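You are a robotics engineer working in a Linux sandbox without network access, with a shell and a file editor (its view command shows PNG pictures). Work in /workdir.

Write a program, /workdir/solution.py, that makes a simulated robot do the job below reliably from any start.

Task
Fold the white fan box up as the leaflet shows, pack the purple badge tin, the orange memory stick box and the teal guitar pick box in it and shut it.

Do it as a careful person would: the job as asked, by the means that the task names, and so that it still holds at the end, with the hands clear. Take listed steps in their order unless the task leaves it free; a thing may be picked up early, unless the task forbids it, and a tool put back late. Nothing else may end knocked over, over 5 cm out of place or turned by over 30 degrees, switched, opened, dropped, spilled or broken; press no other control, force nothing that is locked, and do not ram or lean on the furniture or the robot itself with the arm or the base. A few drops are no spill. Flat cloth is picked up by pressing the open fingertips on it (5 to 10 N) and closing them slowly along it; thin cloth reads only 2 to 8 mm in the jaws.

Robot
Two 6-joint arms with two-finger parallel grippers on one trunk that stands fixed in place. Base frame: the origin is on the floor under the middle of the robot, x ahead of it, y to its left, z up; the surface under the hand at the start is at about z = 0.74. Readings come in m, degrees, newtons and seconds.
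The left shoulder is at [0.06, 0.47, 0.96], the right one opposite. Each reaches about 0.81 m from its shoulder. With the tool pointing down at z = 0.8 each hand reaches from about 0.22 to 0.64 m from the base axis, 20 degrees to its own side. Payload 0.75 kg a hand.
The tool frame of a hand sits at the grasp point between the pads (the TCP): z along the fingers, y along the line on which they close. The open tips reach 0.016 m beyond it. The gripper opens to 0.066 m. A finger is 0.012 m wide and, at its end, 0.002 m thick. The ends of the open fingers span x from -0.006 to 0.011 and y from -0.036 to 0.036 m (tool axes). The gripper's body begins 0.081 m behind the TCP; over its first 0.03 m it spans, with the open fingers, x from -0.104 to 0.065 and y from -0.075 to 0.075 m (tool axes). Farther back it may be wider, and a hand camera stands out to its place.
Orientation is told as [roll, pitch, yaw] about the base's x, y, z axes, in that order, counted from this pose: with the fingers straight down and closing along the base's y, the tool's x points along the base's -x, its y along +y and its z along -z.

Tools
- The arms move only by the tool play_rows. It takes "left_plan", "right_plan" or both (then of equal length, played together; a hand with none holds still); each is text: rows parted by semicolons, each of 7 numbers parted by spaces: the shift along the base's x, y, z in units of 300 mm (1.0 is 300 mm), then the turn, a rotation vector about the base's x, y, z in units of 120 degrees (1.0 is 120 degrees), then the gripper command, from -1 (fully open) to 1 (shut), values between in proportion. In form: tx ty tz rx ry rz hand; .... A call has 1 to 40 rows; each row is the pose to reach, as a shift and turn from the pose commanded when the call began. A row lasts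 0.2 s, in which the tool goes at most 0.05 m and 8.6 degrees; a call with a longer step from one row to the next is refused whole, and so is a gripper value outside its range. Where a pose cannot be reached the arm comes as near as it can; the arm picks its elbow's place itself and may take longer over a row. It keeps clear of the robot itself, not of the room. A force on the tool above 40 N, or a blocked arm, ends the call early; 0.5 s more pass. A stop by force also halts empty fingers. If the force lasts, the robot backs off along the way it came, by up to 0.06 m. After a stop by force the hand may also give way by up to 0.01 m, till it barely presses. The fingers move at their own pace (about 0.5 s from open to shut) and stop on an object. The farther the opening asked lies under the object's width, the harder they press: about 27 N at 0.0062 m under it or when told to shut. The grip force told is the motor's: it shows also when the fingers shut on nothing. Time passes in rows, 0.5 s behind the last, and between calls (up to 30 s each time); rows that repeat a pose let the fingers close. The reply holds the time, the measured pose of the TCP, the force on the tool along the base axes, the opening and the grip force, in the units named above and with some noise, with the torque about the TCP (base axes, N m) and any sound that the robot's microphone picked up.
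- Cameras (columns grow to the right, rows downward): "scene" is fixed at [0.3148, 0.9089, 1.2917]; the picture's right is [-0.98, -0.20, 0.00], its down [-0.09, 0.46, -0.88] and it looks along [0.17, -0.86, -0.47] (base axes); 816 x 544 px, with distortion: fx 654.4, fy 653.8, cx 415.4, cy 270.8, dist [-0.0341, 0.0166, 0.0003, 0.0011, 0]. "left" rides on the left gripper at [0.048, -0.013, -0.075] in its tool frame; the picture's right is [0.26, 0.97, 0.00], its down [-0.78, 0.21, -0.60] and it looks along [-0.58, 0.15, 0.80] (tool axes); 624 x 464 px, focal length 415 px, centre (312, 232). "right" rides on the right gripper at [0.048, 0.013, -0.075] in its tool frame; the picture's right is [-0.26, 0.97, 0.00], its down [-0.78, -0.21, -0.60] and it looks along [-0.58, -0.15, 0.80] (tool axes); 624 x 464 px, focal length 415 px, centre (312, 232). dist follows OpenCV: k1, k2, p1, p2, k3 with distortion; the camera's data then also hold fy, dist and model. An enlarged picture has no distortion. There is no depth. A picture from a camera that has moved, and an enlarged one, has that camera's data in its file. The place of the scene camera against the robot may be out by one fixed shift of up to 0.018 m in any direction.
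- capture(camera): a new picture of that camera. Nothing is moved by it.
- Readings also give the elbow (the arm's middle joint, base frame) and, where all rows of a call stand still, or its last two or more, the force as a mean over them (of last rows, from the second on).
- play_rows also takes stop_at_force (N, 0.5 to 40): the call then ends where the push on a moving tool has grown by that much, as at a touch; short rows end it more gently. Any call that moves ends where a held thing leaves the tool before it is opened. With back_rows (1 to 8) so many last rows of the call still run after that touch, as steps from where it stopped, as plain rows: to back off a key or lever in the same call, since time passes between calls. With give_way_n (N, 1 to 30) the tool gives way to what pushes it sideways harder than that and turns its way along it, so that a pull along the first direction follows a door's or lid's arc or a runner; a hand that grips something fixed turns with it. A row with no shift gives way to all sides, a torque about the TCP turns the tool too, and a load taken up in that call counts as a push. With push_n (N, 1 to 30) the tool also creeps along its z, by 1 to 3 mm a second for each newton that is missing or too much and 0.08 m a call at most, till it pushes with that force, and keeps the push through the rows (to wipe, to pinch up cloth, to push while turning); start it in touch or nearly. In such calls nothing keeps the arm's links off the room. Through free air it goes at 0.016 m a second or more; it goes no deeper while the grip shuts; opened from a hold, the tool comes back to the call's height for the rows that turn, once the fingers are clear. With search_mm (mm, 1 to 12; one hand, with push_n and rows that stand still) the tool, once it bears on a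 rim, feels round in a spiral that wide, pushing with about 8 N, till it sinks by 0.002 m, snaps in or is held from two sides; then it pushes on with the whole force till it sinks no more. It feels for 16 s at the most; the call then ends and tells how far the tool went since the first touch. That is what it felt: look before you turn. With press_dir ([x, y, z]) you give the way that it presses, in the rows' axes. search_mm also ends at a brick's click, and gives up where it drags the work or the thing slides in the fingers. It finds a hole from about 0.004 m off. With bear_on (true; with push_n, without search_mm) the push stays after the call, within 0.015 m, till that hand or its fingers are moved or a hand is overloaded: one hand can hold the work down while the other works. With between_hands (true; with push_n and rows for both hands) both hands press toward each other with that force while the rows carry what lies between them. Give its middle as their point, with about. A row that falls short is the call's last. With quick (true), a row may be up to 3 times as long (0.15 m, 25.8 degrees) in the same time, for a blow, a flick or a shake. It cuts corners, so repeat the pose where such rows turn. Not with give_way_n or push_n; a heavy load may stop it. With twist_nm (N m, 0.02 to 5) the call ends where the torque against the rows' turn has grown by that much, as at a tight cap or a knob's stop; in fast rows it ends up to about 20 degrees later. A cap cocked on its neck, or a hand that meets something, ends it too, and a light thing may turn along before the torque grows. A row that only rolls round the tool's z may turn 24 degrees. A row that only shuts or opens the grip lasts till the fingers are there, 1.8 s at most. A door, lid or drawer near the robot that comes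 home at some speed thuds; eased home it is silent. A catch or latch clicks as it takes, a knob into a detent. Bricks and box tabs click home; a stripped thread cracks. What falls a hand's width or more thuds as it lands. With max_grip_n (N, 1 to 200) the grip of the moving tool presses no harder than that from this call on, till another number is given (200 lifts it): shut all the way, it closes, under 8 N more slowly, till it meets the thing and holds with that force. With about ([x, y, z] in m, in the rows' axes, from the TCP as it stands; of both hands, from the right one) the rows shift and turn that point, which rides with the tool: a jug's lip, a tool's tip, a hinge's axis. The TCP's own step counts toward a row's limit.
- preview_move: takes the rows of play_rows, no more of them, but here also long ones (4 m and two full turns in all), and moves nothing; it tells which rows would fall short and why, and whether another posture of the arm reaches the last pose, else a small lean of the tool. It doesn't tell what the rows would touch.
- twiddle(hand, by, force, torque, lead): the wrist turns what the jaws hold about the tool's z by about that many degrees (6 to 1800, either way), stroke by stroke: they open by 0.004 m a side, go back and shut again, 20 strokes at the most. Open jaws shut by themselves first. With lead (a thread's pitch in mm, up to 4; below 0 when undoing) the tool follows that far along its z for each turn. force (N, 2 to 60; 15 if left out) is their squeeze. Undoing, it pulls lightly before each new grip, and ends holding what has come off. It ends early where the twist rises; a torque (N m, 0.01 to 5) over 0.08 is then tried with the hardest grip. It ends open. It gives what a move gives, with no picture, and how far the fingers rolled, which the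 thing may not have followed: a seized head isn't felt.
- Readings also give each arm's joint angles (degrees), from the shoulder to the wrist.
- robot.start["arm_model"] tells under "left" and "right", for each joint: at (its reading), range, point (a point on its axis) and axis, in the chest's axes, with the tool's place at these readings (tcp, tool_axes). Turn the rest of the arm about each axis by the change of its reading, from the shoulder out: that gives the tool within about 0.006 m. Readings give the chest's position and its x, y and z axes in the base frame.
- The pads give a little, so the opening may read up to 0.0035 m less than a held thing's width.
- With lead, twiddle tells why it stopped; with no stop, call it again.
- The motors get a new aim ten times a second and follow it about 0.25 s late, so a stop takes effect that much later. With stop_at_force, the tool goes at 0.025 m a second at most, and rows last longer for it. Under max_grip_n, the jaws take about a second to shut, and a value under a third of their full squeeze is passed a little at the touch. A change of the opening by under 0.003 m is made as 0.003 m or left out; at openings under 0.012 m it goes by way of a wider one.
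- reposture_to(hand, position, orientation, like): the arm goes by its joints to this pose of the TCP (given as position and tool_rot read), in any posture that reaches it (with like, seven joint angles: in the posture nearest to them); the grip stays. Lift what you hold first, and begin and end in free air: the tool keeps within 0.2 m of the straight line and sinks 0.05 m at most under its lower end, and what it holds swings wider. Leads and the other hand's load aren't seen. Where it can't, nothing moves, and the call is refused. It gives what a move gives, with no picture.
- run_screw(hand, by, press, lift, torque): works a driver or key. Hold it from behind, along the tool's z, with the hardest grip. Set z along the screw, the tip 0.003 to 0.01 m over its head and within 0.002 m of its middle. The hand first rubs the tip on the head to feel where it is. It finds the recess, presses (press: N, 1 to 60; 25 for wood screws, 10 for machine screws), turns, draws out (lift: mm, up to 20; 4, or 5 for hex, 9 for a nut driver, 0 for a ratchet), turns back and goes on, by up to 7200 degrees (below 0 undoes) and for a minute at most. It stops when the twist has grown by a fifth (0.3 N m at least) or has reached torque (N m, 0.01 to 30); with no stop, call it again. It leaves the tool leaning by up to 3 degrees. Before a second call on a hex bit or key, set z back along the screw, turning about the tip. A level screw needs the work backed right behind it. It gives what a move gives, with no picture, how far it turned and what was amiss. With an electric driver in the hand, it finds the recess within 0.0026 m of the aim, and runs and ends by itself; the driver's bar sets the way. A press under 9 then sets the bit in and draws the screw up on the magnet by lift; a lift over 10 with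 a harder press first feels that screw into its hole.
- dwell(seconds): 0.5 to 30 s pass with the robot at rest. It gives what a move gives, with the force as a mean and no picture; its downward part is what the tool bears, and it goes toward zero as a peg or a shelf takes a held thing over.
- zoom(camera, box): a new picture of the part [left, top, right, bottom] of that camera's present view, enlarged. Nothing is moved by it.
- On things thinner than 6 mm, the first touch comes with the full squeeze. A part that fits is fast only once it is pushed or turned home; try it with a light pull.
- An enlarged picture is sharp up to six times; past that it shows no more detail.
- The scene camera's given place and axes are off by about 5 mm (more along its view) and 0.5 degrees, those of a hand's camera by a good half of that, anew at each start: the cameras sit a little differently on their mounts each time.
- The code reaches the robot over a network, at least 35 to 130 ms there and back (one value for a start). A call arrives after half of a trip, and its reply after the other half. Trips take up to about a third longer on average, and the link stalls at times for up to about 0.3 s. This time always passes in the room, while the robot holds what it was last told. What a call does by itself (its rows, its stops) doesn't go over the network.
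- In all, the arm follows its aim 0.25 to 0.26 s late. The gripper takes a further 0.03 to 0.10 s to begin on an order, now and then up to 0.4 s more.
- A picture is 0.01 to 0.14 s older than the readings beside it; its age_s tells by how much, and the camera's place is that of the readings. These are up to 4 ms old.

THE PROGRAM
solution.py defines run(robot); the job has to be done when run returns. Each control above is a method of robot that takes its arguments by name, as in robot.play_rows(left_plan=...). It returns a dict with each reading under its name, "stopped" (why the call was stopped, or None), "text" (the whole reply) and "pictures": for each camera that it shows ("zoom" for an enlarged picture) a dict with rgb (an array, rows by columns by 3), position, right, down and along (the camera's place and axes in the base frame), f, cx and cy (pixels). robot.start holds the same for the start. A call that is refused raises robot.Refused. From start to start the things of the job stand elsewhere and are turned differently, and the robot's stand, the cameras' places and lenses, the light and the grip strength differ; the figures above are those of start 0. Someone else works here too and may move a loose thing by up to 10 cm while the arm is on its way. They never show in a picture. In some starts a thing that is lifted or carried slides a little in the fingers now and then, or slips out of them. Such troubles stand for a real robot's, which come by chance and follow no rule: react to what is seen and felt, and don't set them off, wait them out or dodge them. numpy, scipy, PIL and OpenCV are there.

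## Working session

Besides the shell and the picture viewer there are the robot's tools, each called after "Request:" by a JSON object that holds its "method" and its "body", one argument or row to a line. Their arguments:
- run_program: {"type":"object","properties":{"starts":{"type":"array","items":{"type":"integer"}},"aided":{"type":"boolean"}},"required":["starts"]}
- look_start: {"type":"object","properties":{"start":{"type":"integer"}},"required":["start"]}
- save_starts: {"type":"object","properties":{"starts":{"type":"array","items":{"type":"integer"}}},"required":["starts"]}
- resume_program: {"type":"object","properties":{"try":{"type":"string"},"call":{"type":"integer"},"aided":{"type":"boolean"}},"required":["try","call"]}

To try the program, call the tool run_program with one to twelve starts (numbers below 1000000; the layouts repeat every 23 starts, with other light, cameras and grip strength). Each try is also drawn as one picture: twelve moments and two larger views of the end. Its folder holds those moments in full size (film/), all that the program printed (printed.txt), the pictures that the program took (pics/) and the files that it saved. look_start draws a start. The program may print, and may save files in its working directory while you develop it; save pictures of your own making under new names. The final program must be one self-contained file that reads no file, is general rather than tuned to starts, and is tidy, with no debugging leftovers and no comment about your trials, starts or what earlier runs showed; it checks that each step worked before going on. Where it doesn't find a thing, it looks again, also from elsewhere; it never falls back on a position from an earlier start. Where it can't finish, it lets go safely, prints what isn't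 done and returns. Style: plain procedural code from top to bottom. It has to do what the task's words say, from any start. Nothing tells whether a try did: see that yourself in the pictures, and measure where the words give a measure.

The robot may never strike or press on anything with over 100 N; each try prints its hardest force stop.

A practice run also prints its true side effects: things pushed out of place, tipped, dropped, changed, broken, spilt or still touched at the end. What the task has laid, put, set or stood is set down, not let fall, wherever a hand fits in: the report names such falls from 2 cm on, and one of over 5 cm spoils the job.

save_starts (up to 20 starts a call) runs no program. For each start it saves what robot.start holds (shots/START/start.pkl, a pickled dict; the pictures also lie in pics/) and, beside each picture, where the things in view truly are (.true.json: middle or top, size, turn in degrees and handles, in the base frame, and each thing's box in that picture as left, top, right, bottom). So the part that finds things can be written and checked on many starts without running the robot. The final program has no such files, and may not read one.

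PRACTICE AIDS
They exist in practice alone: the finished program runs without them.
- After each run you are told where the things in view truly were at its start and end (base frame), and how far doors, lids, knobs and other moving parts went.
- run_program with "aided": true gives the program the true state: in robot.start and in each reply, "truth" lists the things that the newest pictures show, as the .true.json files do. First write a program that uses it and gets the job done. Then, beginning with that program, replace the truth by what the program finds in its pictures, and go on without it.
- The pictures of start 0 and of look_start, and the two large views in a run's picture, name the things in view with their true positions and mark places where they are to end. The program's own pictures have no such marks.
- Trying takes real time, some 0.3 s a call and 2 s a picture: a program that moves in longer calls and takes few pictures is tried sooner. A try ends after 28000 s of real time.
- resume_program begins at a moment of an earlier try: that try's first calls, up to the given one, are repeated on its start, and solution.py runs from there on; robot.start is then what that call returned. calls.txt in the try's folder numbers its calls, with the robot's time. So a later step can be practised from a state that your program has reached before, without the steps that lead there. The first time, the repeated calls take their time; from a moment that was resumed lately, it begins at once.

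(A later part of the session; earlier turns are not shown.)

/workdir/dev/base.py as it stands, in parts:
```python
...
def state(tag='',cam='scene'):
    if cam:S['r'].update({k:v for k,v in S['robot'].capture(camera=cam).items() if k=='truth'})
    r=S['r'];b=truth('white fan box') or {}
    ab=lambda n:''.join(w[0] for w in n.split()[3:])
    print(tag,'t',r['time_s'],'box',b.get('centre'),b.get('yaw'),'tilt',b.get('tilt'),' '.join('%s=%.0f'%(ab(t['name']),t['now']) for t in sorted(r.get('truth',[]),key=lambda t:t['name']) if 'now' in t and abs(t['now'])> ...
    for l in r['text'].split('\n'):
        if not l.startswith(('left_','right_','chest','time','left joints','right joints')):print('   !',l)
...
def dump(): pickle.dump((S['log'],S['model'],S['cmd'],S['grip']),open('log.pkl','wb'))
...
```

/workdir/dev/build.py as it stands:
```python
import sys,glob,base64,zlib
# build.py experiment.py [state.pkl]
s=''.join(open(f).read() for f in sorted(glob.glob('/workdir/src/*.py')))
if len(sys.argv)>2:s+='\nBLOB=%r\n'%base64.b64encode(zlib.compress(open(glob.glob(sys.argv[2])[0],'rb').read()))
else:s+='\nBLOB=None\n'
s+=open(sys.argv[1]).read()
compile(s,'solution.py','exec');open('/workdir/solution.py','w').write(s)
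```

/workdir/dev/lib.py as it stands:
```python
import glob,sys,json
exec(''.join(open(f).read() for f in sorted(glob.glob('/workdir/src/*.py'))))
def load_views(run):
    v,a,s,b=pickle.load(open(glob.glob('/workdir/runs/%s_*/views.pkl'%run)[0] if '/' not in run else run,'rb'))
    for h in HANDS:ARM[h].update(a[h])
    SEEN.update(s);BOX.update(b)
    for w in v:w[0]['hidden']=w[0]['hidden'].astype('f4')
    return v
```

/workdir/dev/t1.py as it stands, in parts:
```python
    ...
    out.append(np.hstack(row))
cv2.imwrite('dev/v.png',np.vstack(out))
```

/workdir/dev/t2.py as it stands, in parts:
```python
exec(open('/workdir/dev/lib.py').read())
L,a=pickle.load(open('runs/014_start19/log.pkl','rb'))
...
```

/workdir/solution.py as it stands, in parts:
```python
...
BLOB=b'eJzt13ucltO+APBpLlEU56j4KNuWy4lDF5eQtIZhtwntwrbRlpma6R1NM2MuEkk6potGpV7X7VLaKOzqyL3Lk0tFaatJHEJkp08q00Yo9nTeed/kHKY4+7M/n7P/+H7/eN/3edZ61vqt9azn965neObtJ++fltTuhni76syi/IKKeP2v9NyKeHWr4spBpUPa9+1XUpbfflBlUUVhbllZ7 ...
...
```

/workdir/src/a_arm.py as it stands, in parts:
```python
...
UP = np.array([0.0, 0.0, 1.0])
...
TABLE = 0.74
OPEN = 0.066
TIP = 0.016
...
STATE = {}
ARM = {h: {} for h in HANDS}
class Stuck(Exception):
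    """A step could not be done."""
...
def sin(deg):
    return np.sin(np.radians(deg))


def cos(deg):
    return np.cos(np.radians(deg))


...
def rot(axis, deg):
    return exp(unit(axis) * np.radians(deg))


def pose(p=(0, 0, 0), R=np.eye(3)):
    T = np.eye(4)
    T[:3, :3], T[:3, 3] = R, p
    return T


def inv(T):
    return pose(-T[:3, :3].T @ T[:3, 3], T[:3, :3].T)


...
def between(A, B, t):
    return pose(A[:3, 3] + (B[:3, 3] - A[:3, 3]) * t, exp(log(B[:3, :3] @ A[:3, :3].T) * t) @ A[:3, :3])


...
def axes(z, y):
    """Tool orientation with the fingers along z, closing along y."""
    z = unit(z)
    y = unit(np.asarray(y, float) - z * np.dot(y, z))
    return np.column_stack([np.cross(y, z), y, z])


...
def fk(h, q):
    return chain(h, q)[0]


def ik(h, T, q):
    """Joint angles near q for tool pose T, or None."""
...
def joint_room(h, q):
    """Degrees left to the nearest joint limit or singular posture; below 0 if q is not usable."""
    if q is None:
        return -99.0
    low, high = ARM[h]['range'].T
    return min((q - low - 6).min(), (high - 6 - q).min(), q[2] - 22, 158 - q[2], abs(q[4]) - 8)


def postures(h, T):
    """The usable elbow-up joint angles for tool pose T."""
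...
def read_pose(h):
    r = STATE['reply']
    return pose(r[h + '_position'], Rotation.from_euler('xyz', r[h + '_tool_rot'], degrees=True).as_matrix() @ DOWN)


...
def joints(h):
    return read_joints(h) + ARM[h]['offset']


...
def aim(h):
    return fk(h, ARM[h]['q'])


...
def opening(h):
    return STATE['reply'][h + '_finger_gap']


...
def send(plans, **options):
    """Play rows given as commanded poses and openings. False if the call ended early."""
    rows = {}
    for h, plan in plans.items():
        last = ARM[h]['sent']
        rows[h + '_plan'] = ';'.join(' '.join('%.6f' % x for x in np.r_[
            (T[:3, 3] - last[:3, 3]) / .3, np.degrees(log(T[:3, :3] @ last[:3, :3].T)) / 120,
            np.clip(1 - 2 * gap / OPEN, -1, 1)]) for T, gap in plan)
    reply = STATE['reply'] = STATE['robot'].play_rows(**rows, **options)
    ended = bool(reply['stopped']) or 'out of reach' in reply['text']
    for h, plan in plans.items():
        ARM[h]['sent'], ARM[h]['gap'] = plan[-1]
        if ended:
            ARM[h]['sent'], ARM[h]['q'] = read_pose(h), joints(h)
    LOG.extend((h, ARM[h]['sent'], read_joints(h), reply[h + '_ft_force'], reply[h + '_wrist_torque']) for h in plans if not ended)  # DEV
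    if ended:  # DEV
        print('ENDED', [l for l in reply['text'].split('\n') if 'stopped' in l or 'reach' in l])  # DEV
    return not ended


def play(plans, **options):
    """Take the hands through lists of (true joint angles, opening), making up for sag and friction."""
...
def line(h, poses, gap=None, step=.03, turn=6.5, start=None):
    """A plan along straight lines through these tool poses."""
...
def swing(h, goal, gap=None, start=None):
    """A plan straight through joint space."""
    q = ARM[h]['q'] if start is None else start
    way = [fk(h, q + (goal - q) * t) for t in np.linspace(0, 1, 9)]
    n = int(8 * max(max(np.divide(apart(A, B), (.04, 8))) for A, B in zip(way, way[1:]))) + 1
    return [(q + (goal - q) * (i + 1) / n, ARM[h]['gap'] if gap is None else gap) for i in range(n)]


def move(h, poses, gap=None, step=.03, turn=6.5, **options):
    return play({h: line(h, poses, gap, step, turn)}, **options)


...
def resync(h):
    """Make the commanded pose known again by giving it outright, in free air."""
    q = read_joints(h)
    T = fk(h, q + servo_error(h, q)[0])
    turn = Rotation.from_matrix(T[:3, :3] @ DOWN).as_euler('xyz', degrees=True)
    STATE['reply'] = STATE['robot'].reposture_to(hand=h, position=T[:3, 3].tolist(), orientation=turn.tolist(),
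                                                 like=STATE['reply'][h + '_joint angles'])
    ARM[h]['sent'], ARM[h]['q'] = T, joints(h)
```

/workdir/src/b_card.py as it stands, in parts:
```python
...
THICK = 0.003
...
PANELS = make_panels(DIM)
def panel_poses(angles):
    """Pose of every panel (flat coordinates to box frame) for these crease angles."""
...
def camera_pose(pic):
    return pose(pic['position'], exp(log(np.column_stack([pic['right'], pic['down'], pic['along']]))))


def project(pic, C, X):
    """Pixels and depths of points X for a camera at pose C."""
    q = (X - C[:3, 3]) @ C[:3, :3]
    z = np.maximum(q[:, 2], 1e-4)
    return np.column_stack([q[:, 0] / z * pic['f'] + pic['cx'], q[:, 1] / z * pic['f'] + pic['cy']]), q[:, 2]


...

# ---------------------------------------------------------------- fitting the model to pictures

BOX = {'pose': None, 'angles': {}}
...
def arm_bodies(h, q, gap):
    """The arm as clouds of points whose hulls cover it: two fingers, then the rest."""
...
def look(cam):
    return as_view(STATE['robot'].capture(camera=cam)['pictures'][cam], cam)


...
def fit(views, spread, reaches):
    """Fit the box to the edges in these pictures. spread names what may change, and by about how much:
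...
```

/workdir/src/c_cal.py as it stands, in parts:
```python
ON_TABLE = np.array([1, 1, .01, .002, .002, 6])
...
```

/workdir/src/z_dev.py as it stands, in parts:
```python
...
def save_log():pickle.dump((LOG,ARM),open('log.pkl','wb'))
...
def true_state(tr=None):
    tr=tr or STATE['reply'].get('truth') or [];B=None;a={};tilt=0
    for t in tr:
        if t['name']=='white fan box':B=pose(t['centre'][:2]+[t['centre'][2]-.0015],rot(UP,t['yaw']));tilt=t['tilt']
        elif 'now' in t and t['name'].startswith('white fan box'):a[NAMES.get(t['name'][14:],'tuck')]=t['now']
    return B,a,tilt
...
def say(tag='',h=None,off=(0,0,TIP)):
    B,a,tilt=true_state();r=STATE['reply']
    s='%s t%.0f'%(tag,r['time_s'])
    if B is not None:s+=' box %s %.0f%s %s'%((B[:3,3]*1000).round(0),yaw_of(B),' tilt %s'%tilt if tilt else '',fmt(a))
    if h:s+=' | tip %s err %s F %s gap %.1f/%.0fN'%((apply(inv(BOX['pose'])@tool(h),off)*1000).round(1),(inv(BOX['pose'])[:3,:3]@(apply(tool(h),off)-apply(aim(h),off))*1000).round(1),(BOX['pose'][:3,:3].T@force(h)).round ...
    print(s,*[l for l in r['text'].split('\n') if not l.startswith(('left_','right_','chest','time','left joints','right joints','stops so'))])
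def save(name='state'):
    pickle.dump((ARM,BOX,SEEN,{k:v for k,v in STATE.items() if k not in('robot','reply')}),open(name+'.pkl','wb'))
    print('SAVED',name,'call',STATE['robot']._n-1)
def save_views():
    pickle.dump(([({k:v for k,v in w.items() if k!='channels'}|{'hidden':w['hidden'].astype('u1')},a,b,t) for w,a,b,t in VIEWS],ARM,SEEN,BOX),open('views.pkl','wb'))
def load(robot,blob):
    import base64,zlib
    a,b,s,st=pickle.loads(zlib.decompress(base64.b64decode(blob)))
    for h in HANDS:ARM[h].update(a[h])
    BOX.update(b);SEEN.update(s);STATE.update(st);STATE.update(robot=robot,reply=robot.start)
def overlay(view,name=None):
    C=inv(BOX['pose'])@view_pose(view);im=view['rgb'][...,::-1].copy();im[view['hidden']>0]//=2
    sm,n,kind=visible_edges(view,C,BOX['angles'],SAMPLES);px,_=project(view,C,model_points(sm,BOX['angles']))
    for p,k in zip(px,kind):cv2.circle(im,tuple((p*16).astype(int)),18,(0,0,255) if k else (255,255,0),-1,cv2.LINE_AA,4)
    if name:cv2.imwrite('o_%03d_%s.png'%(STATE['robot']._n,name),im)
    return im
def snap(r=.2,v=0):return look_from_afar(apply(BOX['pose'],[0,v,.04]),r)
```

```bash
cd /workdir && python3 - <<'E'
s=open('src/a_arm.py').read()
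s=s.replace("""            ARM[h]['sent'], ARM[h]['q'] = read_pose(h), joints(h)
""","""            ARM[h]['sent'], ARM[h]['q'] = read_pose(h), joints(h)
        if ended or 'push_n' in options:
            ARM[h]['lost'] = True
""")
s=s.replace("""    ARM[h]['sent'], ARM[h]['q'] = T, joints(h)
""","""    ARM[h].update(sent=T, q=joints(h), lost=False)


def lifted(T, height):
    return pose(height * UP) @ T


def lowest(h, q):
    """Height of the hand's lowest part over the table."""
    return np.vstack(arm_bodies(h, q, ARM[h]['gap'])[:6])[:, 2].min() - TABLE


def room_along(h, q, poses):
    \"\"\"The least joint room on the way through these poses, less a little for wide wrist turns.\"\"\"
    try:
        way = np.array([q] + [p for p, _ in line(h, poses, step=.04, turn=10, start=q)])
    except Stuck:
        return -99.0
    return min(min(joint_room(h, p) for p in way), 25) - max(np.abs(np.diff(way, axis=0)).max() - 20, 0)


def choose(h, options):
    \"\"\"Of several lists of poses, the one that the arm follows best: its index, first joint angles and room.\"\"\"
    rated = [(room_along(h, q, poses[1:]), -np.abs(q - ARM[h]['q']).max(), i, q)
             for i, poses in enumerate(options) for q in postures(h, poses[0])]
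    if not rated or max(r[0] for r in rated) < -3:
        raise Stuck('the %s arm does not reach' % h)
    room, _, i, q = max(rated, key=lambda r: r[0] + r[1] / 30)
    return i, q, room


def travel(h, goal, gap=None, clear=.1):
    \"\"\"Go to these joint angles over the top of the work.\"\"\"
    for extra in (0, .04, .08, .12, .16, .2):
        ends = [ik(h, lifted(fk(h, q), max(clear + extra - lowest(h, q), 0)), q) for q in (ARM[h]['q'], goal)]
        if ends[0] is not None and ends[1] is not None and min(
                lowest(h, ends[0] + (ends[1] - ends[0]) * t) for t in np.linspace(0, 1, 12)) > clear - .015:
            break
    else:
        raise Stuck('the %s arm finds no way' % h)
    plan = line(h, [fk(h, ends[0])], step=.04) + swing(h, ends[1], gap, ends[0])
    if ARM[h].get('lost'):
        play({h: plan})
        resync(h)
        plan = []
    play({h: plan + line(h, [fk(h, goal)], gap, start=ends[1])})
""".replace('"""Height of the hand\'s lowest part over the table."""','"""Height of the hand\'s lowest part over the table."""')) if False else s
open('/tmp/x.py','w').write(s)
E
python3 - <<'E'
s=open('/workdir/src/a_arm.py').read()
s=s.replace("""            ARM[h]['sent'], ARM[h]['q'] = read_pose(h), joints(h)
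""","""            ARM[h]['sent'], ARM[h]['q'] = read_pose(h), joints(h)
        if ended or 'push_n' in options:
            ARM[h]['lost'] = True
""")
s=s.replace("""    ARM[h]['sent'], ARM[h]['q'] = T, joints(h)
""",'''    ARM[h].update(sent=T, q=joints(h), lost=False)


def lifted(T, height):
    return pose(height * UP) @ T


def lowest(h, q):
    """Height of the hand's lowest part over the table."""
    return np.vstack(arm_bodies(h, q, ARM[h]['gap'])[:6])[:, 2].min() - TABLE


def room_along(h, q, poses):
    """The least joint room on the way through these poses, less something for wide swings of the wrist."""
    try:
        way = np.array([q] + [p for p, _ in line(h, poses, step=.04, turn=10, start=q)])
    except Stuck:
        return -99.0
    return min(min(joint_room(h, p) for p in way), 25) - max(np.abs(np.diff(way, axis=0)).max(initial=0) - 20, 0)


def choose(h, options):
    """Of several lists of poses, the one that the arm follows best: its index, first joint angles and room."""
    rated = [(room_along(h, q, poses[1:]), -np.abs(q - ARM[h]['q']).max(), i, q)
             for i, poses in enumerate(options) for q in postures(h, poses[0])]
    if not rated or max(r[0] for r in rated) < -3:
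        raise Stuck('the %s arm does not reach' % h)
    room, _, i, q = max(rated, key=lambda r: r[0] + r[1] / 30)
    return i, q, room


def travel(h, goal, gap=None, clear=.1):
    """Go to these joint angles over the top of the work."""
    for extra in (0, .04, .08, .12, .16, .2):
        ends = [ik(h, lifted(fk(h, q), max(clear + extra - lowest(h, q), 0)), q) for q in (ARM[h]['q'], goal)]
        if ends[0] is not None and ends[1] is not None and min(
                lowest(h, ends[0] + (ends[1] - ends[0]) * t) for t in np.linspace(0, 1, 12)) > clear - .015:
            break
    else:
        raise Stuck('the %s arm finds no way' % h)
    plan = line(h, [fk(h, ends[0])], step=.04) + swing(h, ends[1], gap, ends[0])
    if ARM[h].get('lost'):
        play({h: plan})
        resync(h)
        plan = []
    play({h: plan + line(h, [fk(h, goal)], gap, start=ends[1])})
''')
open('/workdir/src/a_arm.py','w').write(s)
E
cat > src/d_fold.py <<'E'
# ---------------------------------------------------------------- folding

def crease_frame(name, along=0.0):
    """On the underside of the parent panel at a crease: x towards the flap, y along the crease, z to the inside."""
    parent, point, axis, _, _ = PANELS[name]
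    y = -np.r_[axis, 0.0]
    place = np.r_[point, 0] / 1000 + np.abs(y) * along
    return BOX['pose'] @ panel_poses(BOX['angles'])[parent] @ pose(place, np.column_stack([np.cross(y, UP), y, UP]))


def across(x, z, lean, gap, side, finger=-1):
    """Tool pose in a crease frame, closing across the crease and leaning inwards, with the tip of the inner (-1)
    or outer (1) finger at x, z."""
    closing = np.array([cos(lean), 0, sin(lean)])
    R = axes([sin(lean), 0, -cos(lean)], side * closing)
    return pose(np.array([x, 0, z]) - finger * closing * gap / 2 - R @ [.0025, 0, TIP], R)


def follow(h, frame, steps, **options):
    """Move through (pose in the frame, opening) steps."""
    plan = []
    for T, gap in steps:
        plan += line(h, [frame @ T], gap, .012, 4, plan[-1][0] if plan else None)
    return play({h: plan}, **options)


def pinch_up(h, name, length, lean, along=0.0, squeeze=9, press=18, shut=None):
    """One fingertip holds the card down beside the crease, the other takes the flap by its edge and lifts it."""
    angle = BOX['angles'][name]
    reach, height = length * cos(angle), length * sin(angle)
    anchor = OPEN - .008 - reach
    first = -3 if height < .005 else 0
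    frame = crease_frame(name, along)
    i, q, room = choose(h, [[frame @ across(-anchor, z, a, OPEN, side) for z, a in ((.07, first), (0, first), (0, lean))] for side in (1, -1)])
    side = (1, -1)[i]
    travel(h, q, OPEN)
    refresh(h)
    follow(h, crease_frame(name, along), [(across(-anchor, .009, first, OPEN, side), OPEN)])
    refresh(h)
    frame = crease_frame(name, along)
    say('hover %s room %.0f' % (name, room), h, (0, -side * opening(h) / 2, TIP))  # DEV
    gap = anchor + reach
    follow(h, frame, [(across(-anchor, .009, first, OPEN, side), OPEN), (across(-anchor, 0, first, OPEN, side), OPEN)])
    follow(h, frame, [(across(-anchor, 0, first, gap, side), gap - .007)] * 4, max_grip_n=squeeze)
    say(' closed', h, (0, -side * opening(h) / 2, TIP))  # DEV
    steps = []
    for a in np.linspace(first, lean, int((lean - first) / 4) + 2):
        turned = a - first
        gap = anchor * cos(turned) + np.sqrt(length ** 2 - (height - anchor * sin(turned)) ** 2)
        steps.append((across(-anchor - .005 * min(turned / 20, 1), 0, a, gap, side), gap - .007))
    if shut is not None:
        for gap in np.arange(gap, anchor * cos(lean) + shut, -.003):
            steps.append((across(-anchor - .005, 0, lean, gap, side), gap - .003))
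    for k in range(0, len(steps), 40):
        follow(h, frame, steps[k:k + 40], push_n=press, press_dir=[0, 0, -1])
        say(' turned', h, (0, -side * opening(h) / 2, TIP))  # DEV
    snap(.15)  # DEV
    wide = min(opening(h) + .025, OPEN)
    move(h, [lifted(aim(h), .012)])
    move(h, [lifted(aim(h), .012), lifted(aim(h), .07)], wide)
    say(' released', h, (0, -side * opening(h) / 2, TIP))  # DEV


E
cat >> src/z_dev.py <<'E'
def refresh(h):
    B,a,_=true_state();BOX['angles']={**{k:0. for k in PANELS},**BOX['angles'],**a}
    if B is not None:
        if 'lastB' in STATE:BOX['pose']=BOX['pose']@inv(STATE['lastB'])@B;BOX['pose'][2,3]=.7395
        STATE['lastB']=B
    fit([look(h)],{'box':ON_TABLE*.004},(8,5,3,2,1))
E
cat > dev/e7.py <<'E'
def run(robot):
    load(robot,BLOB)
    h='left';refresh(h)
    for lean,shut in ((33,None),(40,None),(30,.003)):
        pinch_up(h,'sideL',.045,lean,shut=shut);refresh(h)
    snap(.15);save();save_views();save_log()
E
python3 dev/build.py dev/e7.py 'runs/009_*/state.pkl'
```

```text
  File "<stdin>", line 16
    """Height of the hand's lowest part over the table."""
                         ^
SyntaxError: unterminated string literal (detected at line 16)
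```

Request:
{"method": "resume_program", "body": {
  "try": "009_start19",
  "call": 38,
  "aided": true
}}

```text
start 19: the program ran to its end; ended at 125 s after 39 calls; force stops 0; side effects: none; picture: runs/015_start19/film.png
truly, at the start (base frame, m): white fan box middle [0.355, 0.093, 0.741], turned -80.0 degrees; purple badge tin middle [0.318, -0.175, 0.758], turned -101.0 degrees; white fan box inside top [0.357, 0.094, 0.743], turned -80.0 degrees; orange memory stick box middle [0.382, -0.223, 0.757], turned -120.0 degrees; teal guitar pick box middle [0.46, -0.239, 0.757], turned -104.0 degrees; white fan box front wall middle [0.265, 0.078, 0.741], turned to -0.0 degrees (shut 90.0, open 0.0); white fan box left side middle [0.337, 0.201, 0.741], turned to 0.0 degrees (shut 90.0, open 0.0); white fan box back wall middle [0.446, 0.109, 0.741], turned to -0.0 degrees (shut 90.0, open 0.0); white fan box wall top middle [0.239, 0.074, 0.741], turned to -0.0 degrees (shut 90.0, open 0.0); white fan box left front ear middle [0.244, 0.185, 0.741], turned to -0.0 degrees (shut 90.0, open 0.0); white fan box right side middle [0.373, -0.014, 0.741], turned to 0.0 degrees (shut 90.0, open 0.0); white fan box inner wall middle [0.214, 0.069, 0.741], turned to -0.0 degrees (shut 90.0, open 0.0); white fan box left back ear middle [0.427, 0.216, 0.741], turned to 0.0 degrees (shut 90.0, open 0.0); brown goods board middle [0.386, -0.214, 0.744], turned -113.0 degrees; white fan box right front ear middle [0.28, -0.03, 0.741], turned to -0.0 degrees (shut 90.0, open 0.0); white fan box right back ear middle [0.463, 0.001, 0.741], turned to 0.0 degrees (shut 90.0, open 0.0)
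truly, at the end (base frame, m): white fan box middle [0.373, 0.031, 0.742], turned -82.0 degrees; purple badge tin middle [0.316, -0.186, 0.758], turned -98.0 degrees; white fan box inside top [0.375, 0.031, 0.743], turned -82.0 degrees; orange memory stick box middle [0.383, -0.232, 0.757], turned -116.0 degrees; teal guitar pick box middle [0.461, -0.244, 0.757], turned -100.0 degrees; white fan box left side middle [0.358, 0.135, 0.754], turned to 32.3 degrees (shut 90.0, open 0.0); white fan box left back ear middle [0.448, 0.148, 0.753], turned to 0.0 degrees (shut 90.0, open 0.0); white fan box left front ear middle [0.265, 0.121, 0.754], turned to 0.0 degrees (shut 90.0, open 0.0); white fan box front wall middle [0.283, 0.017, 0.742], turned to 0.1 degrees (shut 90.0, open 0.0); white fan box back wall middle [0.464, 0.044, 0.742], turned to -0.0 degrees (shut 90.0, open 0.0); white fan box wall top middle [0.257, 0.013, 0.742], turned to -0.0 degrees (shut 90.0, open 0.0); white fan box inner wall middle [0.232, 0.01, 0.742], turned to 0.0 degrees (shut 90.0, open 0.0); white fan box left lid wing middle [0.538, 0.155, 0.742], turned to 0.0 degrees (shut 90.0, open 0.0); white fan box lid middle [0.55, 0.057, 0.742], turned to -0.0 degrees (shut 90.0, open 0.0); white fan box right side middle [0.389, -0.077, 0.742], turned to -0.0 degrees (shut 90.0, open 0.0); white fan box right back ear middle [0.48, -0.064, 0.742], turned to 0.0 degrees (shut 90.0, open 0.0)
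truly, parts that move: white fan box front wall turns from 90 (shut) to 0 (open) degrees: -0 at the start, -0 to 0.1 on the way, 0.1 at the end; white fan box left side turns from 90 (shut) to 0 (open) degrees: 0 at the start, 0 to 65.2 on the way, 32.3 at the end; white fan box back wall turns from 90 (shut) to 0 (open) degrees: -0 at the start, -0 to 0.1 on the way, -0 at the end; white fan box wall top turns from 90 (shut) to 0 (open) degrees: -0 at the start, -0 to -0 on the way, -0 at the end; white fan box left front ear turns from 90 (shut) to 0 (open) degrees: -0 at the start, -0 to -0 on the way, 0 at the end; white fan box right side turns from 90 (shut) to 0 (open) degrees: 0 at the start, 0 to 0 on the way, -0 at the end; white fan box inner wall turns from 90 (shut) to 0 (open) degrees: -0 at the start, -0 to -0 on the way, 0 at the end; white fan box left back ear turns from 90 (shut) to 0 (open) degrees: 0 at the start, 0 to 0 on the way, 0 at the end
hover sideL room 18 t84 box [355.  93. 740.] -80  | tip [-75.2   0.4   7.1] err [-1.7 -1.8 -1.9] F [2. 1. 4.] gap 66.0/0N
 closed t87 box [356.  92. 740.] -81  | tip [-75.8   4.1   3. ] err [-0.5  1.6  3.1] F [-11.  -6.  21.] gap 54.3/6N
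 turned t90 box [358.  89. 740.] -81 sL=44 | tip [-73.4   6.2   4. ] err [-2.8  3.7  2.6] F [-12.  -5.  18.] gap 49.9/7N
 released t92 box [359.  84. 740.] -80 sL=18 | tip [-63.9   0.9  72.2] err [-0.1 -1.6 -6.8] F [ 0. -0. -4.] gap 66.0/0N
hover sideL room 12 t98 box [359.  84. 740.] -80 sL=18 | tip [-71.3   1.2   6.1] err [-0.5 -1.6 -2.9] F [1. 1. 3.] gap 66.0/0N
 closed t101 box [361.  82. 740.] -80 sL=18 | tip [-70.    4.1   3.3] err [2.  1.6 3.3] F [-8. -5. 14.] gap 56.4/8N
 turned t104 box [362.  81. 740.] -80 sL=65 | tip [-69.8   6.    4.3] err [-0.8  3.5  1.9] F [-11.  -5.  18.] gap 49.2/6N
 released t107 box [365.  69. 740.] -79 sL=32 | tip [-62.3   2.8  70.3] err [ 0.3  0.3 -8.6] F [ 0.  0. -4.] gap 66.0/0N
hover sideL room 15 t113 box [365.  69. 740.] -79 sL=32 | tip [-68.5   1.5   6.7] err [-2.2 -1.3 -2.3] F [1. 2. 2.] gap 66.0/0N
 closed t116 box [366.  69. 740.] -79 sL=38 | tip [-67.9   3.8   3.5] err [1.5 1.3 3.5] F [-6. -4. 11.] gap 52.4/5N
 turned t122 box [376.  53. 740.] -78 sL=57 | tip [-53.9  10.7   4. ] err [-5.6  8.2 11.6] F [-15.  -4.  20.] gap 51.7/8N
 released t124 box [373.  31. 740.] -82 sL=32 | tip [-40.8   4.1  71.5] err [1.6 1.6 0.7] F [ 3.  1. -4.] gap 65.5/0N
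SAVED state call 39
```

```bash
cd /workdir && python3 - <<'E'
s=open('src/z_dev.py').read()
s=s.replace("""def save(name='state'):
""","""def ncall():return STATE['robot']._n-1+STATE.get('n0',0)
def save(name='state'):
    STATE['nsaved']=ncall()
""").replace("STATE['robot']._n-1)\ndef save_views","ncall())\ndef save_views")
s=s.replace("STATE.update(robot=robot,reply=robot.start)","STATE.update(robot=robot,reply=robot.start,n0=st.get('nsaved',38))")
s=s.replace("%(STATE['robot']._n,name)","%(ncall(),name)")
open('src/z_dev.py','w').write(s)
import pickle
p='runs/015_start19/state.pkl';a=pickle.load(open(p,'rb'));a[3]['nsaved']=int(open('runs/015_start19/calls.txt').read().split('\n')[-2].split()[0]);print(a[3]['nsaved']);pickle.dump(a,open(p,'wb'))
E
cat >> src/d_fold.py <<'E'
def astride(angle, depth, gap, side):
    """Tool pose in a crease frame with the fingers on both sides of a flap at this angle, the tips this far from the crease."""
    R = axes([-cos(angle), 0, -sin(angle)], side * np.array([sin(angle), 0, -cos(angle)]))
    return pose(np.array([depth * cos(angle), 0, THICK / 2 + depth * sin(angle)]) - R @ [.0025, 0, TIP], R)


def bend(h, name, length, goal, back, along=0.0):
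    """Take a raised flap between the fingers and turn it about its crease."""
    angle = BOX['angles'][name]
    start = max(angle, 55)
    lean = start - 90
    edge = length * np.array([cos(angle), sin(angle)])
    gap = .03
    low = .003 + max(lean, 0) * .0004
    outer = edge[0] + (edge[1] - low) * np.tan(np.radians(lean)) + (.004 if angle < start else gap / 2) / cos(lean)

    def steps(side):
        first = across(outer, low + .002, lean, gap, side, 1)
        grasp = astride(start, .008, 0, side)
        way = [(first @ pose([0, 0, -.06]), gap), (first, gap)]
        way += [(between(first, grasp, t), gap * (1 - t)) for t in np.linspace(0, 1, 7)[1:]]
        return way, [(astride(a, .008, 0, side), 0) for a in np.linspace(start, goal, int(abs(goal - start) / 6) + 2)]
    frame = crease_frame(name, along)
    i, q, room = choose(h, [[frame @ T for T, _ in sum(steps(side), [])] for side in (1, -1)])
    side = (1, -1)[i]
    travel(h, q, gap)
    refresh(h)
    frame = crease_frame(name, along)
    way, turn = steps(side)
    follow(h, frame, way[:2]); say('astride room %.0f' % room, h)  # DEV
    follow(h, frame, way[2:], max_grip_n=200); say(' shut', h)  # DEV
    for k in range(0, len(turn), 4):
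        follow(h, frame, turn[k:k + 4]); say(' turned', h)  # DEV
    snap(.15)  # DEV
    follow(h, frame, [(astride(a, .008, 0, side), 0) for a in np.linspace(goal, back, 8)]); say(' back', h)  # DEV
    follow(h, frame, [(astride(back, .012, 0, side), .025)] * 2 + [(astride(back, .07, 0, side), .025)]); say(' released', h)  # DEV


E
cat > dev/e7.py <<'E'
def run(robot):
    load(robot,BLOB)
    h='left';refresh(h)
    for goal,back in ((95,60),(120,75),(143,90)):
        bend(h,'sideL',.045,goal,back);refresh(h)
    STATE['reply']=robot.dwell(seconds=20);say('later')
    snap(.15);save();save_views();save_log()
E
python3 dev/build.py dev/e7.py 'runs/015_*/state.pkl'
```

```text
77
```

Request:
{"method": "resume_program", "body": {
  "try": "015_start19",
  "call": 77,
  "aided": true
}}

```text
start 19: the program crashed; ended at 164 s after 24 calls; force stops 0; side effects: none; picture: runs/016_start19/film.png
truly, at the start (base frame, m): white fan box middle [0.355, 0.093, 0.741], turned -80.0 degrees; purple badge tin middle [0.318, -0.175, 0.758], turned -101.0 degrees; white fan box inside top [0.357, 0.094, 0.743], turned -80.0 degrees; orange memory stick box middle [0.382, -0.223, 0.757], turned -120.0 degrees; teal guitar pick box middle [0.46, -0.239, 0.757], turned -104.0 degrees; white fan box front wall middle [0.265, 0.078, 0.741], turned to -0.0 degrees (shut 90.0, open 0.0); white fan box left side middle [0.337, 0.201, 0.741], turned to 0.0 degrees (shut 90.0, open 0.0); white fan box back wall middle [0.446, 0.109, 0.741], turned to -0.0 degrees (shut 90.0, open 0.0); white fan box wall top middle [0.239, 0.074, 0.741], turned to -0.0 degrees (shut 90.0, open 0.0); white fan box left front ear middle [0.244, 0.185, 0.741], turned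 to -0.0 degrees (shut 90.0, open 0.0); white fan box right side middle [0.373, -0.014, 0.741], turned to 0.0 degrees (shut 90.0, open 0.0); white fan box inner wall middle [0.214, 0.069, 0.741], turned to -0.0 degrees (shut 90.0, open 0.0); white fan box left back ear middle [0.427, 0.216, 0.741], turned to 0.0 degrees (shut 90.0, open 0.0); brown goods board middle [0.386, -0.214, 0.744], turned -113.0 degrees; white fan box right front ear middle [0.28, -0.03, 0.741], turned to -0.0 degrees (shut 90.0, open 0.0); white fan box right back ear middle [0.463, 0.001, 0.741], turned to 0.0 degrees (shut 90.0, open 0.0)
truly, at the end (base frame, m): white fan box middle [0.375, 0.025, 0.742], turned -82.0 degrees; purple badge tin middle [0.316, -0.189, 0.758], turned -97.0 degrees; white fan box inside top [0.377, 0.026, 0.743], turned -82.0 degrees; orange memory stick box middle [0.383, -0.234, 0.757], turned -116.0 degrees; teal guitar pick box middle [0.462, -0.245, 0.757], turned -99.0 degrees; white fan box left side middle [0.363, 0.121, 0.762], turned to 62.7 degrees (shut 90.0, open 0.0); white fan box left back ear middle [0.453, 0.133, 0.761], turned to 0.0 degrees (shut 90.0, open 0.0); white fan box left front ear middle [0.269, 0.109, 0.762], turned to 0.0 degrees (shut 90.0, open 0.0); white fan box back wall middle [0.466, 0.038, 0.742], turned to -0.0 degrees (shut 90.0, open 0.0); white fan box front wall middle [0.285, 0.013, 0.742], turned to 0.1 degrees (shut 90.0, open 0.0); white fan box wall top middle [0.259, 0.01, 0.742], turned to -0.0 degrees (shut 90.0, open 0.0); white fan box left lid wing middle [0.542, 0.147, 0.742], turned to 0.0 degrees (shut 90.0, open 0.0); white fan box inner wall middle [0.234, 0.006, 0.742], turned to 0.0 degrees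 (shut 90.0, open 0.0); white fan box lid middle [0.552, 0.049, 0.741], turned to 0.0 degrees (shut 90.0, open 0.0); white fan box right side middle [0.39, -0.083, 0.742], turned to 0.2 degrees (shut 90.0, open 0.0); white fan box right back ear middle [0.48, -0.07, 0.742], turned to 0.4 degrees (shut 90.0, open 0.0)
truly, parts that move: white fan box front wall turns from 90 (shut) to 0 (open) degrees: -0 at the start, -0 to 0.2 on the way, 0.1 at the end; white fan box left side turns from 90 (shut) to 0 (open) degrees: 0 at the start, 0 to 118.9 on the way, 62.7 at the end; white fan box back wall turns from 90 (shut) to 0 (open) degrees: -0 at the start, -0.1 to 0.1 on the way, -0 at the end; white fan box wall top turns from 90 (shut) to 0 (open) degrees: -0 at the start, -0 to -0 on the way, -0 at the end; white fan box left front ear turns from 90 (shut) to 0 (open) degrees: -0 at the start, -0 to -0 on the way, 0 at the end; white fan box right side turns from 90 (shut) to 0 (open) degrees: 0 at the start, 0 to 0.3 on the way, 0.2 at the end; white fan box inner wall turns from 90 (shut) to 0 (open) degrees: -0 at the start, -0 to -0 on the way, 0 at the end; white fan box left back ear turns from 90 (shut) to 0 (open) degrees: 0 at the start, 0 to 0 on the way, 0 at the end
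astride room 10 t133 box [373.  31. 740.] -82 sL=32 | tip [-102.6    1.5   11.3] err [-0.3 -1.  -2.3] F [-4. -3.  3.] gap 30.6/0N
 shut t135 box [376.  26. 740.] -83 sL=47 | tip [-91.7   6.4  12.2] err [-0.6  3.9  4.2] F [-8. -5. 12.] gap 3.7/9N
 turned t137 box [376.  25. 740.] -83 sL=64 | tip [-87.6   6.9  14.4] err [1.4 4.4 5.3] F [-8. -4. 12.] gap 3.7/9N
 turned t139 box [376.  25. 740.] -83 sL=87 | tip [-82.3   7.6  14.8] err [3.5 5.1 5.3] F [-4. -2. 11.] gap 3.7/8N
 back t143 box [376.  26. 740.] -83 sL=54 | tip [-89.5   6.5  11.9] err [1.  4.  3.5] F [-2.  1. 11.] gap 3.5/8N
 released t145 box [376.  26. 740.] -83 sL=43 | tip [-121.5    1.5   59.9] err [-0.  -1.  -2.2] F [ 5.  5. -5.] gap 25.3/0N
astride room 1 t149 box [376.  26. 740.] -83 sL=43 | tip [-94.1   1.   11.3] err [-1.7 -1.5 -2.3] F [-4. -3.  4.] gap 30.4/0N
 shut t152 box [376.  26. 740.] -83 sL=54 | tip [-91.3   3.3   7.8] err [-0.2  0.8 -0.2] F [-5. -4.  9.] gap 1.8/33N
 turned t154 box [377.  25. 740.] -83 sL=72 | tip [-88.5   3.9   8.9] err [ 0.3  1.4 -0.3] F [-6. -4.  6.] gap 1.8/33N
 turned t156 box [377.  25. 740.] -82 sL=95 | tip [-85.6   3.8   9.3] err [-0.   1.3 -0.1] F [-7. -4.  4.] gap 1.8/34N
 turned t158 box [376.  26. 740.] -82 sL=119 | tip [-83.3   3.4   8.3] err [-0.8  0.9 -0.1] F [-9. -4.  6.] gap 1.8/33N
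 back t162 box [375.  25. 740.] -82 sL=75 | tip [-88.5   2.2   9.5] err [ 0.1 -0.3  0.2] F [ 5.  5. -1.] gap 1.8/33N
 released t164 box [375.  25. 740.] -82 sL=63 | tip [-104.1    2.5   65.2] err [ 0.5 -0.  -3.9] F [ 5.  4. -4.] gap 24.8/0N
Traceback (most recent call last):
  File "solution.py", line 854, in run
    bend(h,'sideL',.045,goal,back);refresh(h)
    ~~~~^^^^^^^^^^^^^^^^^^^^^^^^^^
  File "solution.py", line 788, in bend
    i, q, room = choose(h, [[frame @ T for T, _ in sum(steps(side), [])] for side in (1, -1)])
                 ~~~~~~^^^^^^^^^^^^^^^^^^^^^^^^^^^^^^^^^^^^^^^^^^^^^^^^^^^^^^^^^^^^^^^^^^^^^^^
  File "solution.py", line 322, in choose
    raise Stuck('the %s arm does not reach' % h)
<run_path>.Stuck: the left arm does not reach
```

```bash
cd /workdir && cat > dev/t3.py <<'E'
exec(open('/workdir/dev/lib.py').read())
tiles=[]
for s in range(20):
    st=pickle.load(open('shots/%d/start.pkl'%s,'rb'));pic=st['pictures']['scene']
    th={}
    for c in ('scene','left','right'):
        for t in json.load(open('shots/%d/pics/000_%s.true.json'%(s,c)))['things']:th[t['name']]=t
    S=360;xs=np.linspace(.95,0,S);ys=np.linspace(.7,-.5,int(S*1.2/.95))
    X=np.stack([*np.meshgrid(xs,ys,indexing='ij'),np.full((len(xs),len(ys)),.74)],-1).reshape(-1,3)
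    px,_=project(pic,camera_pose(pic),X);px=px.reshape(len(xs),len(ys),2).astype('f4')
    im=cv2.remap(pic['rgb'][...,::-1],px[...,0],px[...,1],cv2.INTER_LINEAR).copy()
    P=lambda x,y:(int((.7-y)/1.2*len(ys)),int((.95-x)/.95*S))
    for y,col in ((.47,(0,255,255)),(-.47,(0,0,255))):
        for r in (.585,.74):cv2.circle(im,P(.06,y),int(r/.95*S),col,1)
    cv2.line(im,P(0,0),P(.95,0),(255,255,255),1);cv2.putText(im,str(s),(5,20),0,.7,(0,255,255),2)
    tiles.append(im);b=th.get('brown goods board');f=th['white fan box']
    print(s,f['centre'][:2],f['yaw'],b and (b['centre'][:2],b['yaw']),[k for k in th if not k.startswith(('white fan','purple b','orange m','teal g','brown g'))])
cv2.imwrite('dev/v.png',np.vstack([np.hstack(tiles[i:i+4]) for i in range(0,20,4)]))
E
python3 dev/t3.py
```

```text
0 [0.459, 0.238] -75.0 ([0.408, -0.096], 168.0) []
1 [0.438, 0.235] -79.0 ([0.428, -0.143], -130.0) []
2 [0.523, 0.173] 3.0 ([0.443, -0.188], 150.0) []
3 [0.421, 0.29] -91.0 ([0.43, -0.096], -179.0) []
4 [0.446, 0.179] -59.0 ([0.41, -0.207], 35.0) ['yellow kids t-shirt']
5 [0.364, 0.195] -108.0 ([0.378, -0.161], 63.0) []
6 [0.448, 0.164] -35.0 ([0.469, -0.197], -72.0) []
7 [0.492, 0.216] 8.0 ([0.466, -0.188], 85.0) []
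8 [0.441, 0.144] -16.0 ([0.39, -0.176], 10.0) []
9 [0.512, 0.195] 0.0 ([0.385, -0.135], -25.0) []
10 [0.458, 0.287] -47.0 ([0.397, -0.046], -172.0) []
11 [0.334, 0.275] -112.0 ([0.377, -0.086], 119.0) []
12 [0.391, 0.304] -29.0 ([0.371, -0.072], -99.0) []
13 [0.411, 0.211] -89.0 ([0.397, -0.077], 3.0) []
14 [0.319, 0.133] -73.0 ([0.533, -0.11], 52.0) []
15 [0.525, 0.224] -5.0 ([0.415, -0.142], -178.0) ['yellow kids t-shirt']
16 [0.381, 0.279] -87.0 ([0.349, -0.05], 21.0) []
17 [0.48, 0.101] -13.0 ([0.417, -0.235], 65.0) []
18 [0.434, 0.281] -68.0 ([0.424, -0.1], 26.0) []
19 [0.355, 0.093] -80.0 ([0.386, -0.214], -113.0) []
```

View /workdir/dev/v.png

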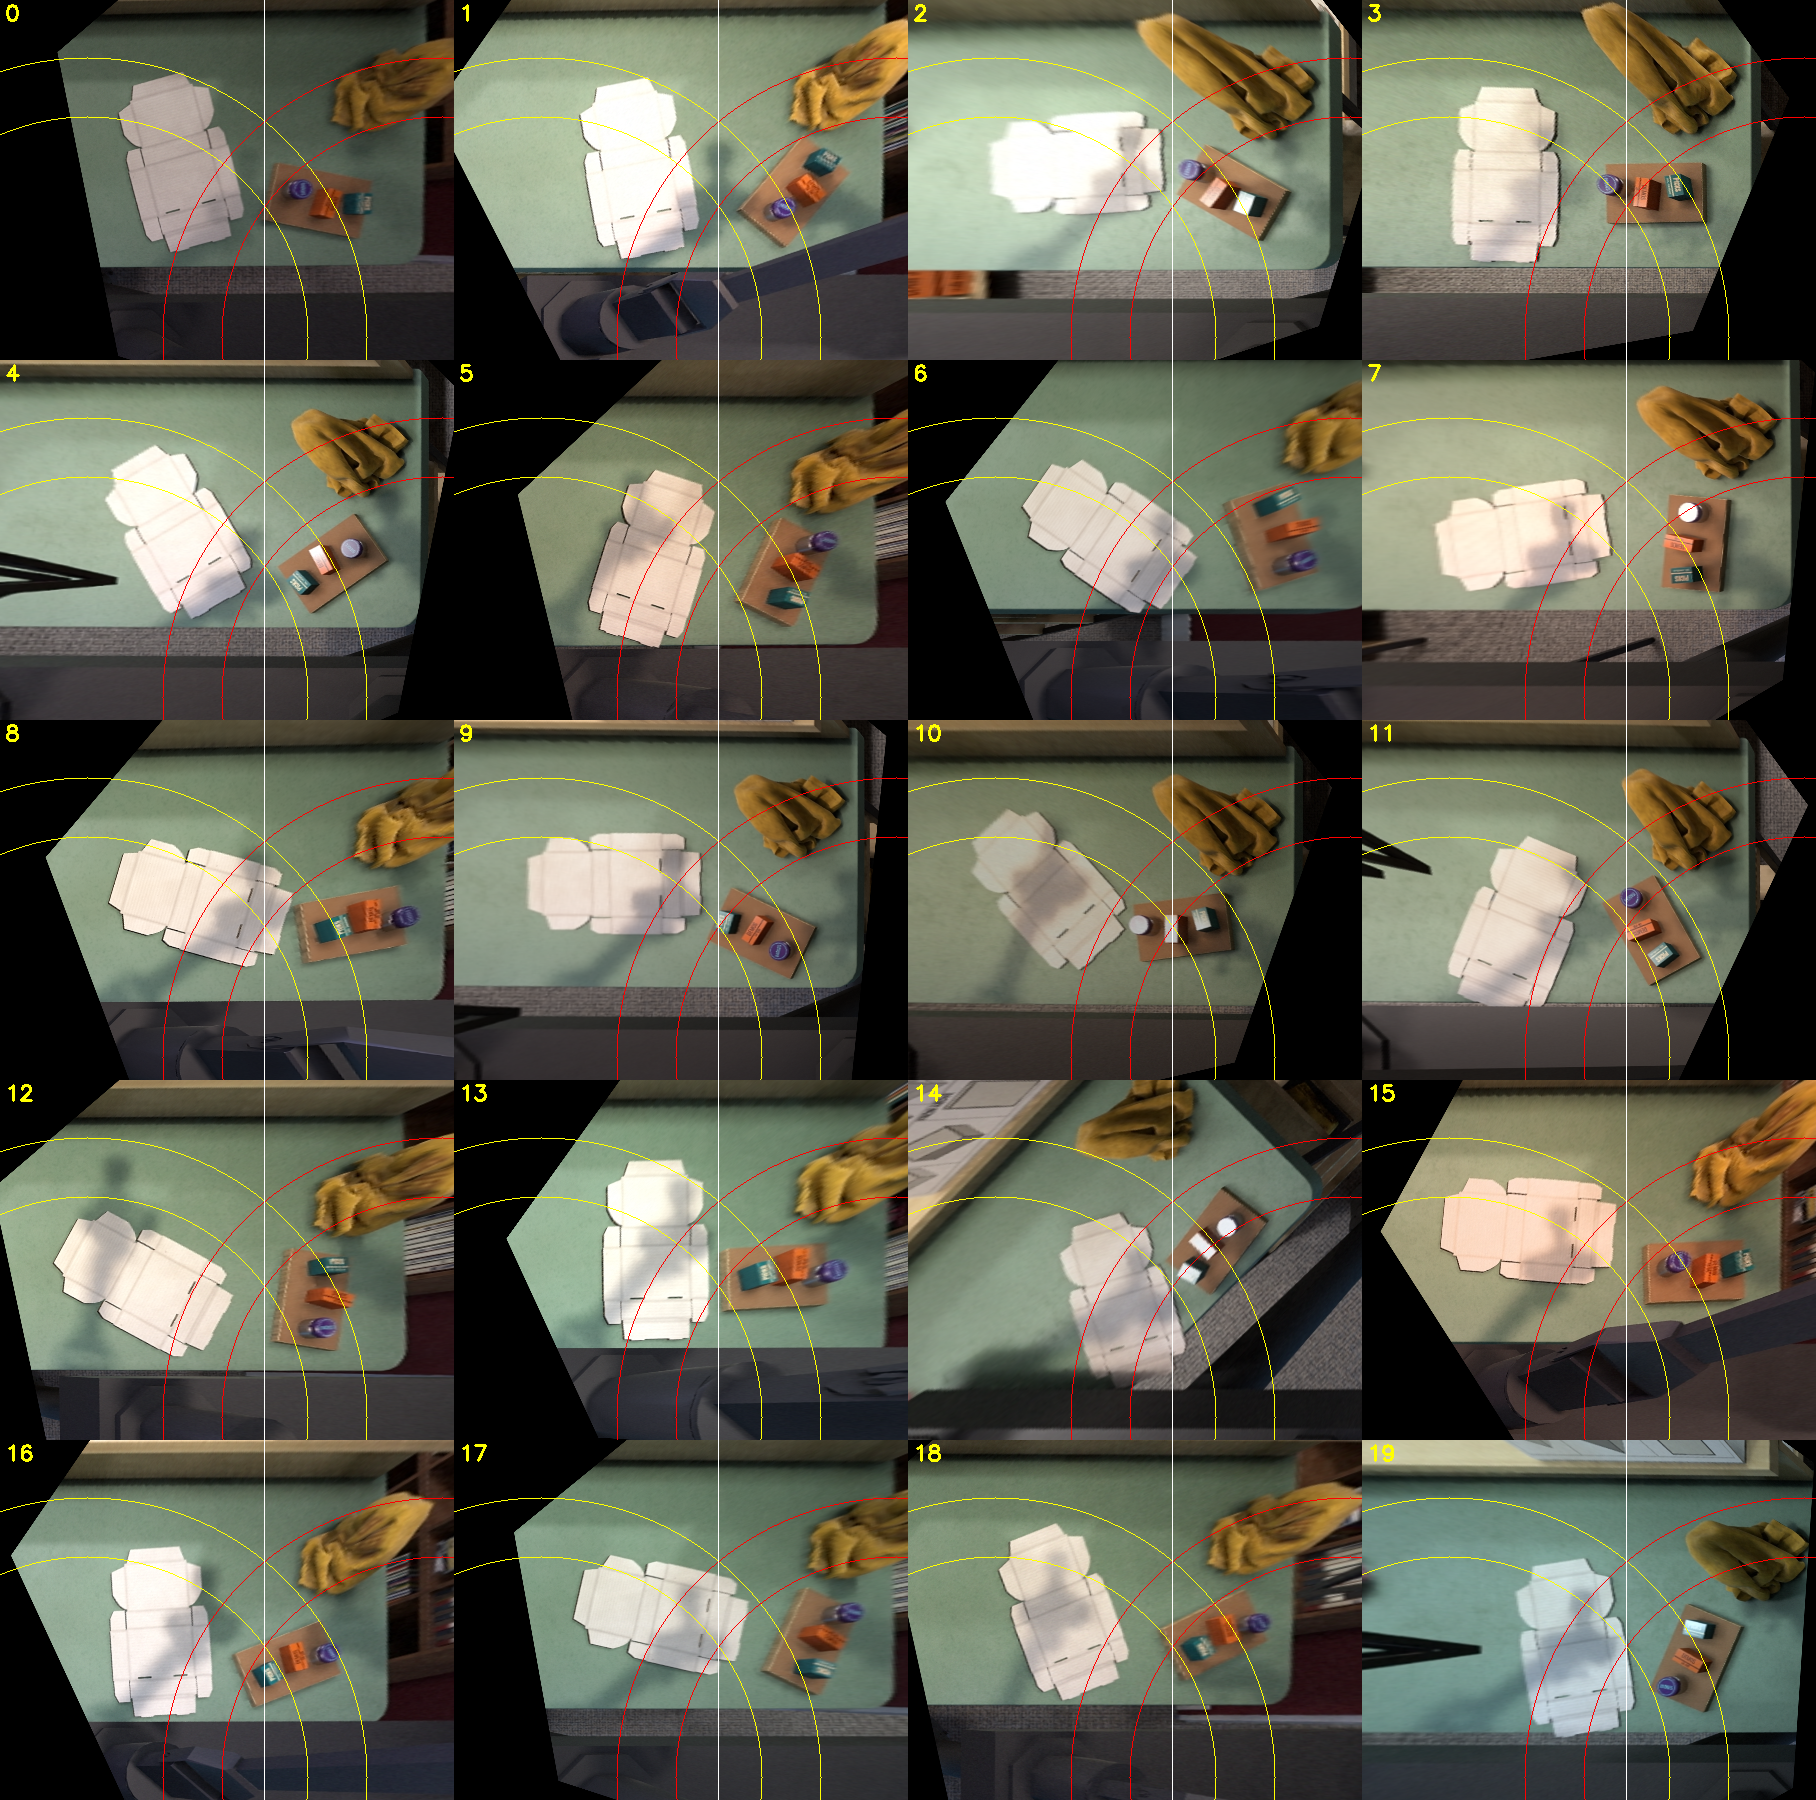

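```bash
cd /workdir && cat > dev/t4.py <<'E'
exec(open('/workdir/dev/lib.py').read())
import time
V=load_views('009');h='left'
t=time.time()
for name,seq in (('pinch 0..50',[(0,0),(0,25),(0,50)]),('fork -35..53',[(0,-35),(0,0),(0,53)]),('out 45',[(0,0),(0,-45)])):
    print(name,'rows r; cols heading of flap (outward dir) rel. to radial',list(range(0,181,20)))
    for r in (.25,.3,.35,.4,.45,.5,.55,.6):
        row=[]
        for hd in range(0,181,20):
            az=-25;F=pose([.06+r*cos(az),.47+r*sin(az),.74],rot(UP,az+hd))
            try:row.append(choose(h,[[F@across(0,.005,a,.05,s) for x,a in seq] for s in (1,-1)])[2])
            except Stuck:row.append(-99)
        print(r,np.array(row).round().astype(int))
print(time.time()-t)
E
python3 dev/t4.py; python3 - <<'E'
import pickle
s=pickle.load(open('/workdir/shots/19/start.pkl','rb'));print(s['arm_model']['left']['range'],s['arm_model']['left']['point'])
E
```

```text
pinch 0..50 rows r; cols heading of flap (outward dir) rel. to radial [0, 20, 40, 60, 80, 100, 120, 140, 160, 180]
0.25 [-99 -99 -99  -2   9  11  14  12  11  10]
0.3 [ -2 -99 -99  12  20  21  20  19  18  18]
0.35 [-99 -99   1  20  25  24  20  16  13  12]
0.4 [ -2 -99   7  25  24  19  13   8   5   3]
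0.45 [-99 -99  13  25  19  12   5  -3 -99 -99]
0.5 [-99 -99  13  17  12   4 -99 -99 -99 -99]
0.55 [-99 -99   4   6   4 -99 -99 -99 -99 -99]
0.6 [-99 -99 -99 -99 -99 -99 -99 -99 -99 -99]
fork -35..53 rows r; cols heading of flap (outward dir) rel. to radial [0, 20, 40, 60, 80, 100, 120, 140, 160, 180]
0.25 [-99 -99 -99 -99   7   8 -99 -99 -99 -99]
0.3 [-99 -99 -99   9  19  18   6 -99 -99 -99]
0.35 [-99 -99  -2  18  25  22  14 -99 -99 -99]
0.4 [-99 -99   0  14  20  17  11 -99 -99  -2]
0.45 [-99 -99 -99   6  13  10   3 -99 -99 -99]
0.5 [-99 -99 -99 -99   5   2 -99 -99 -99 -99]
0.55 [-99 -99 -99 -99 -99 -99 -99 -99 -99 -99]
0.6 [-99 -99 -99 -99 -99 -99 -99 -99 -99 -99]
out 45 rows r; cols heading of flap (outward dir) rel. to radial [0, 20, 40, 60, 80, 100, 120, 140, 160, 180]
0.25 [ 18  18  18  17  14   7 -99 -99 -99 -99]
0.3 [ 13  14  16  20  22  18   6 -99 -99 -99]
0.35 [  6   7  10  14  19  24  15 -99 -99 -99]
0.4 [-99  -3   2   8  14  20  24   0 -99  -1]
0.45 [-99 -99 -99  -1   8  15  21   8 -99 -99]
0.5 [-99 -99 -99 -99  -2   9  17  14 -99  -2]
0.55 [-99 -99 -99 -99 -99   0  11  10 -99 -99]
0.6 [-99 -99 -99 -99 -99 -99 -99   0 -99  -2]
2.721442461013794
[[-175.0, 175.0], [-104.0, 70.0], [0.0, 0.0], [2.0, 178.0], [-175.0, 175.0], [-105.0, 126.0], [-175.0, 175.0]] [[0.06, 0.47, -0.048], [0.06, 0.47, 0.0], [0.06, 0.47, 0.0], [0.157, 0.343, 0.2608], [0.277, 0.1859, 0.2303], [0.3369, 0.1073, 0.2151], [0.3359, 0.1087, 0.1104]]
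```

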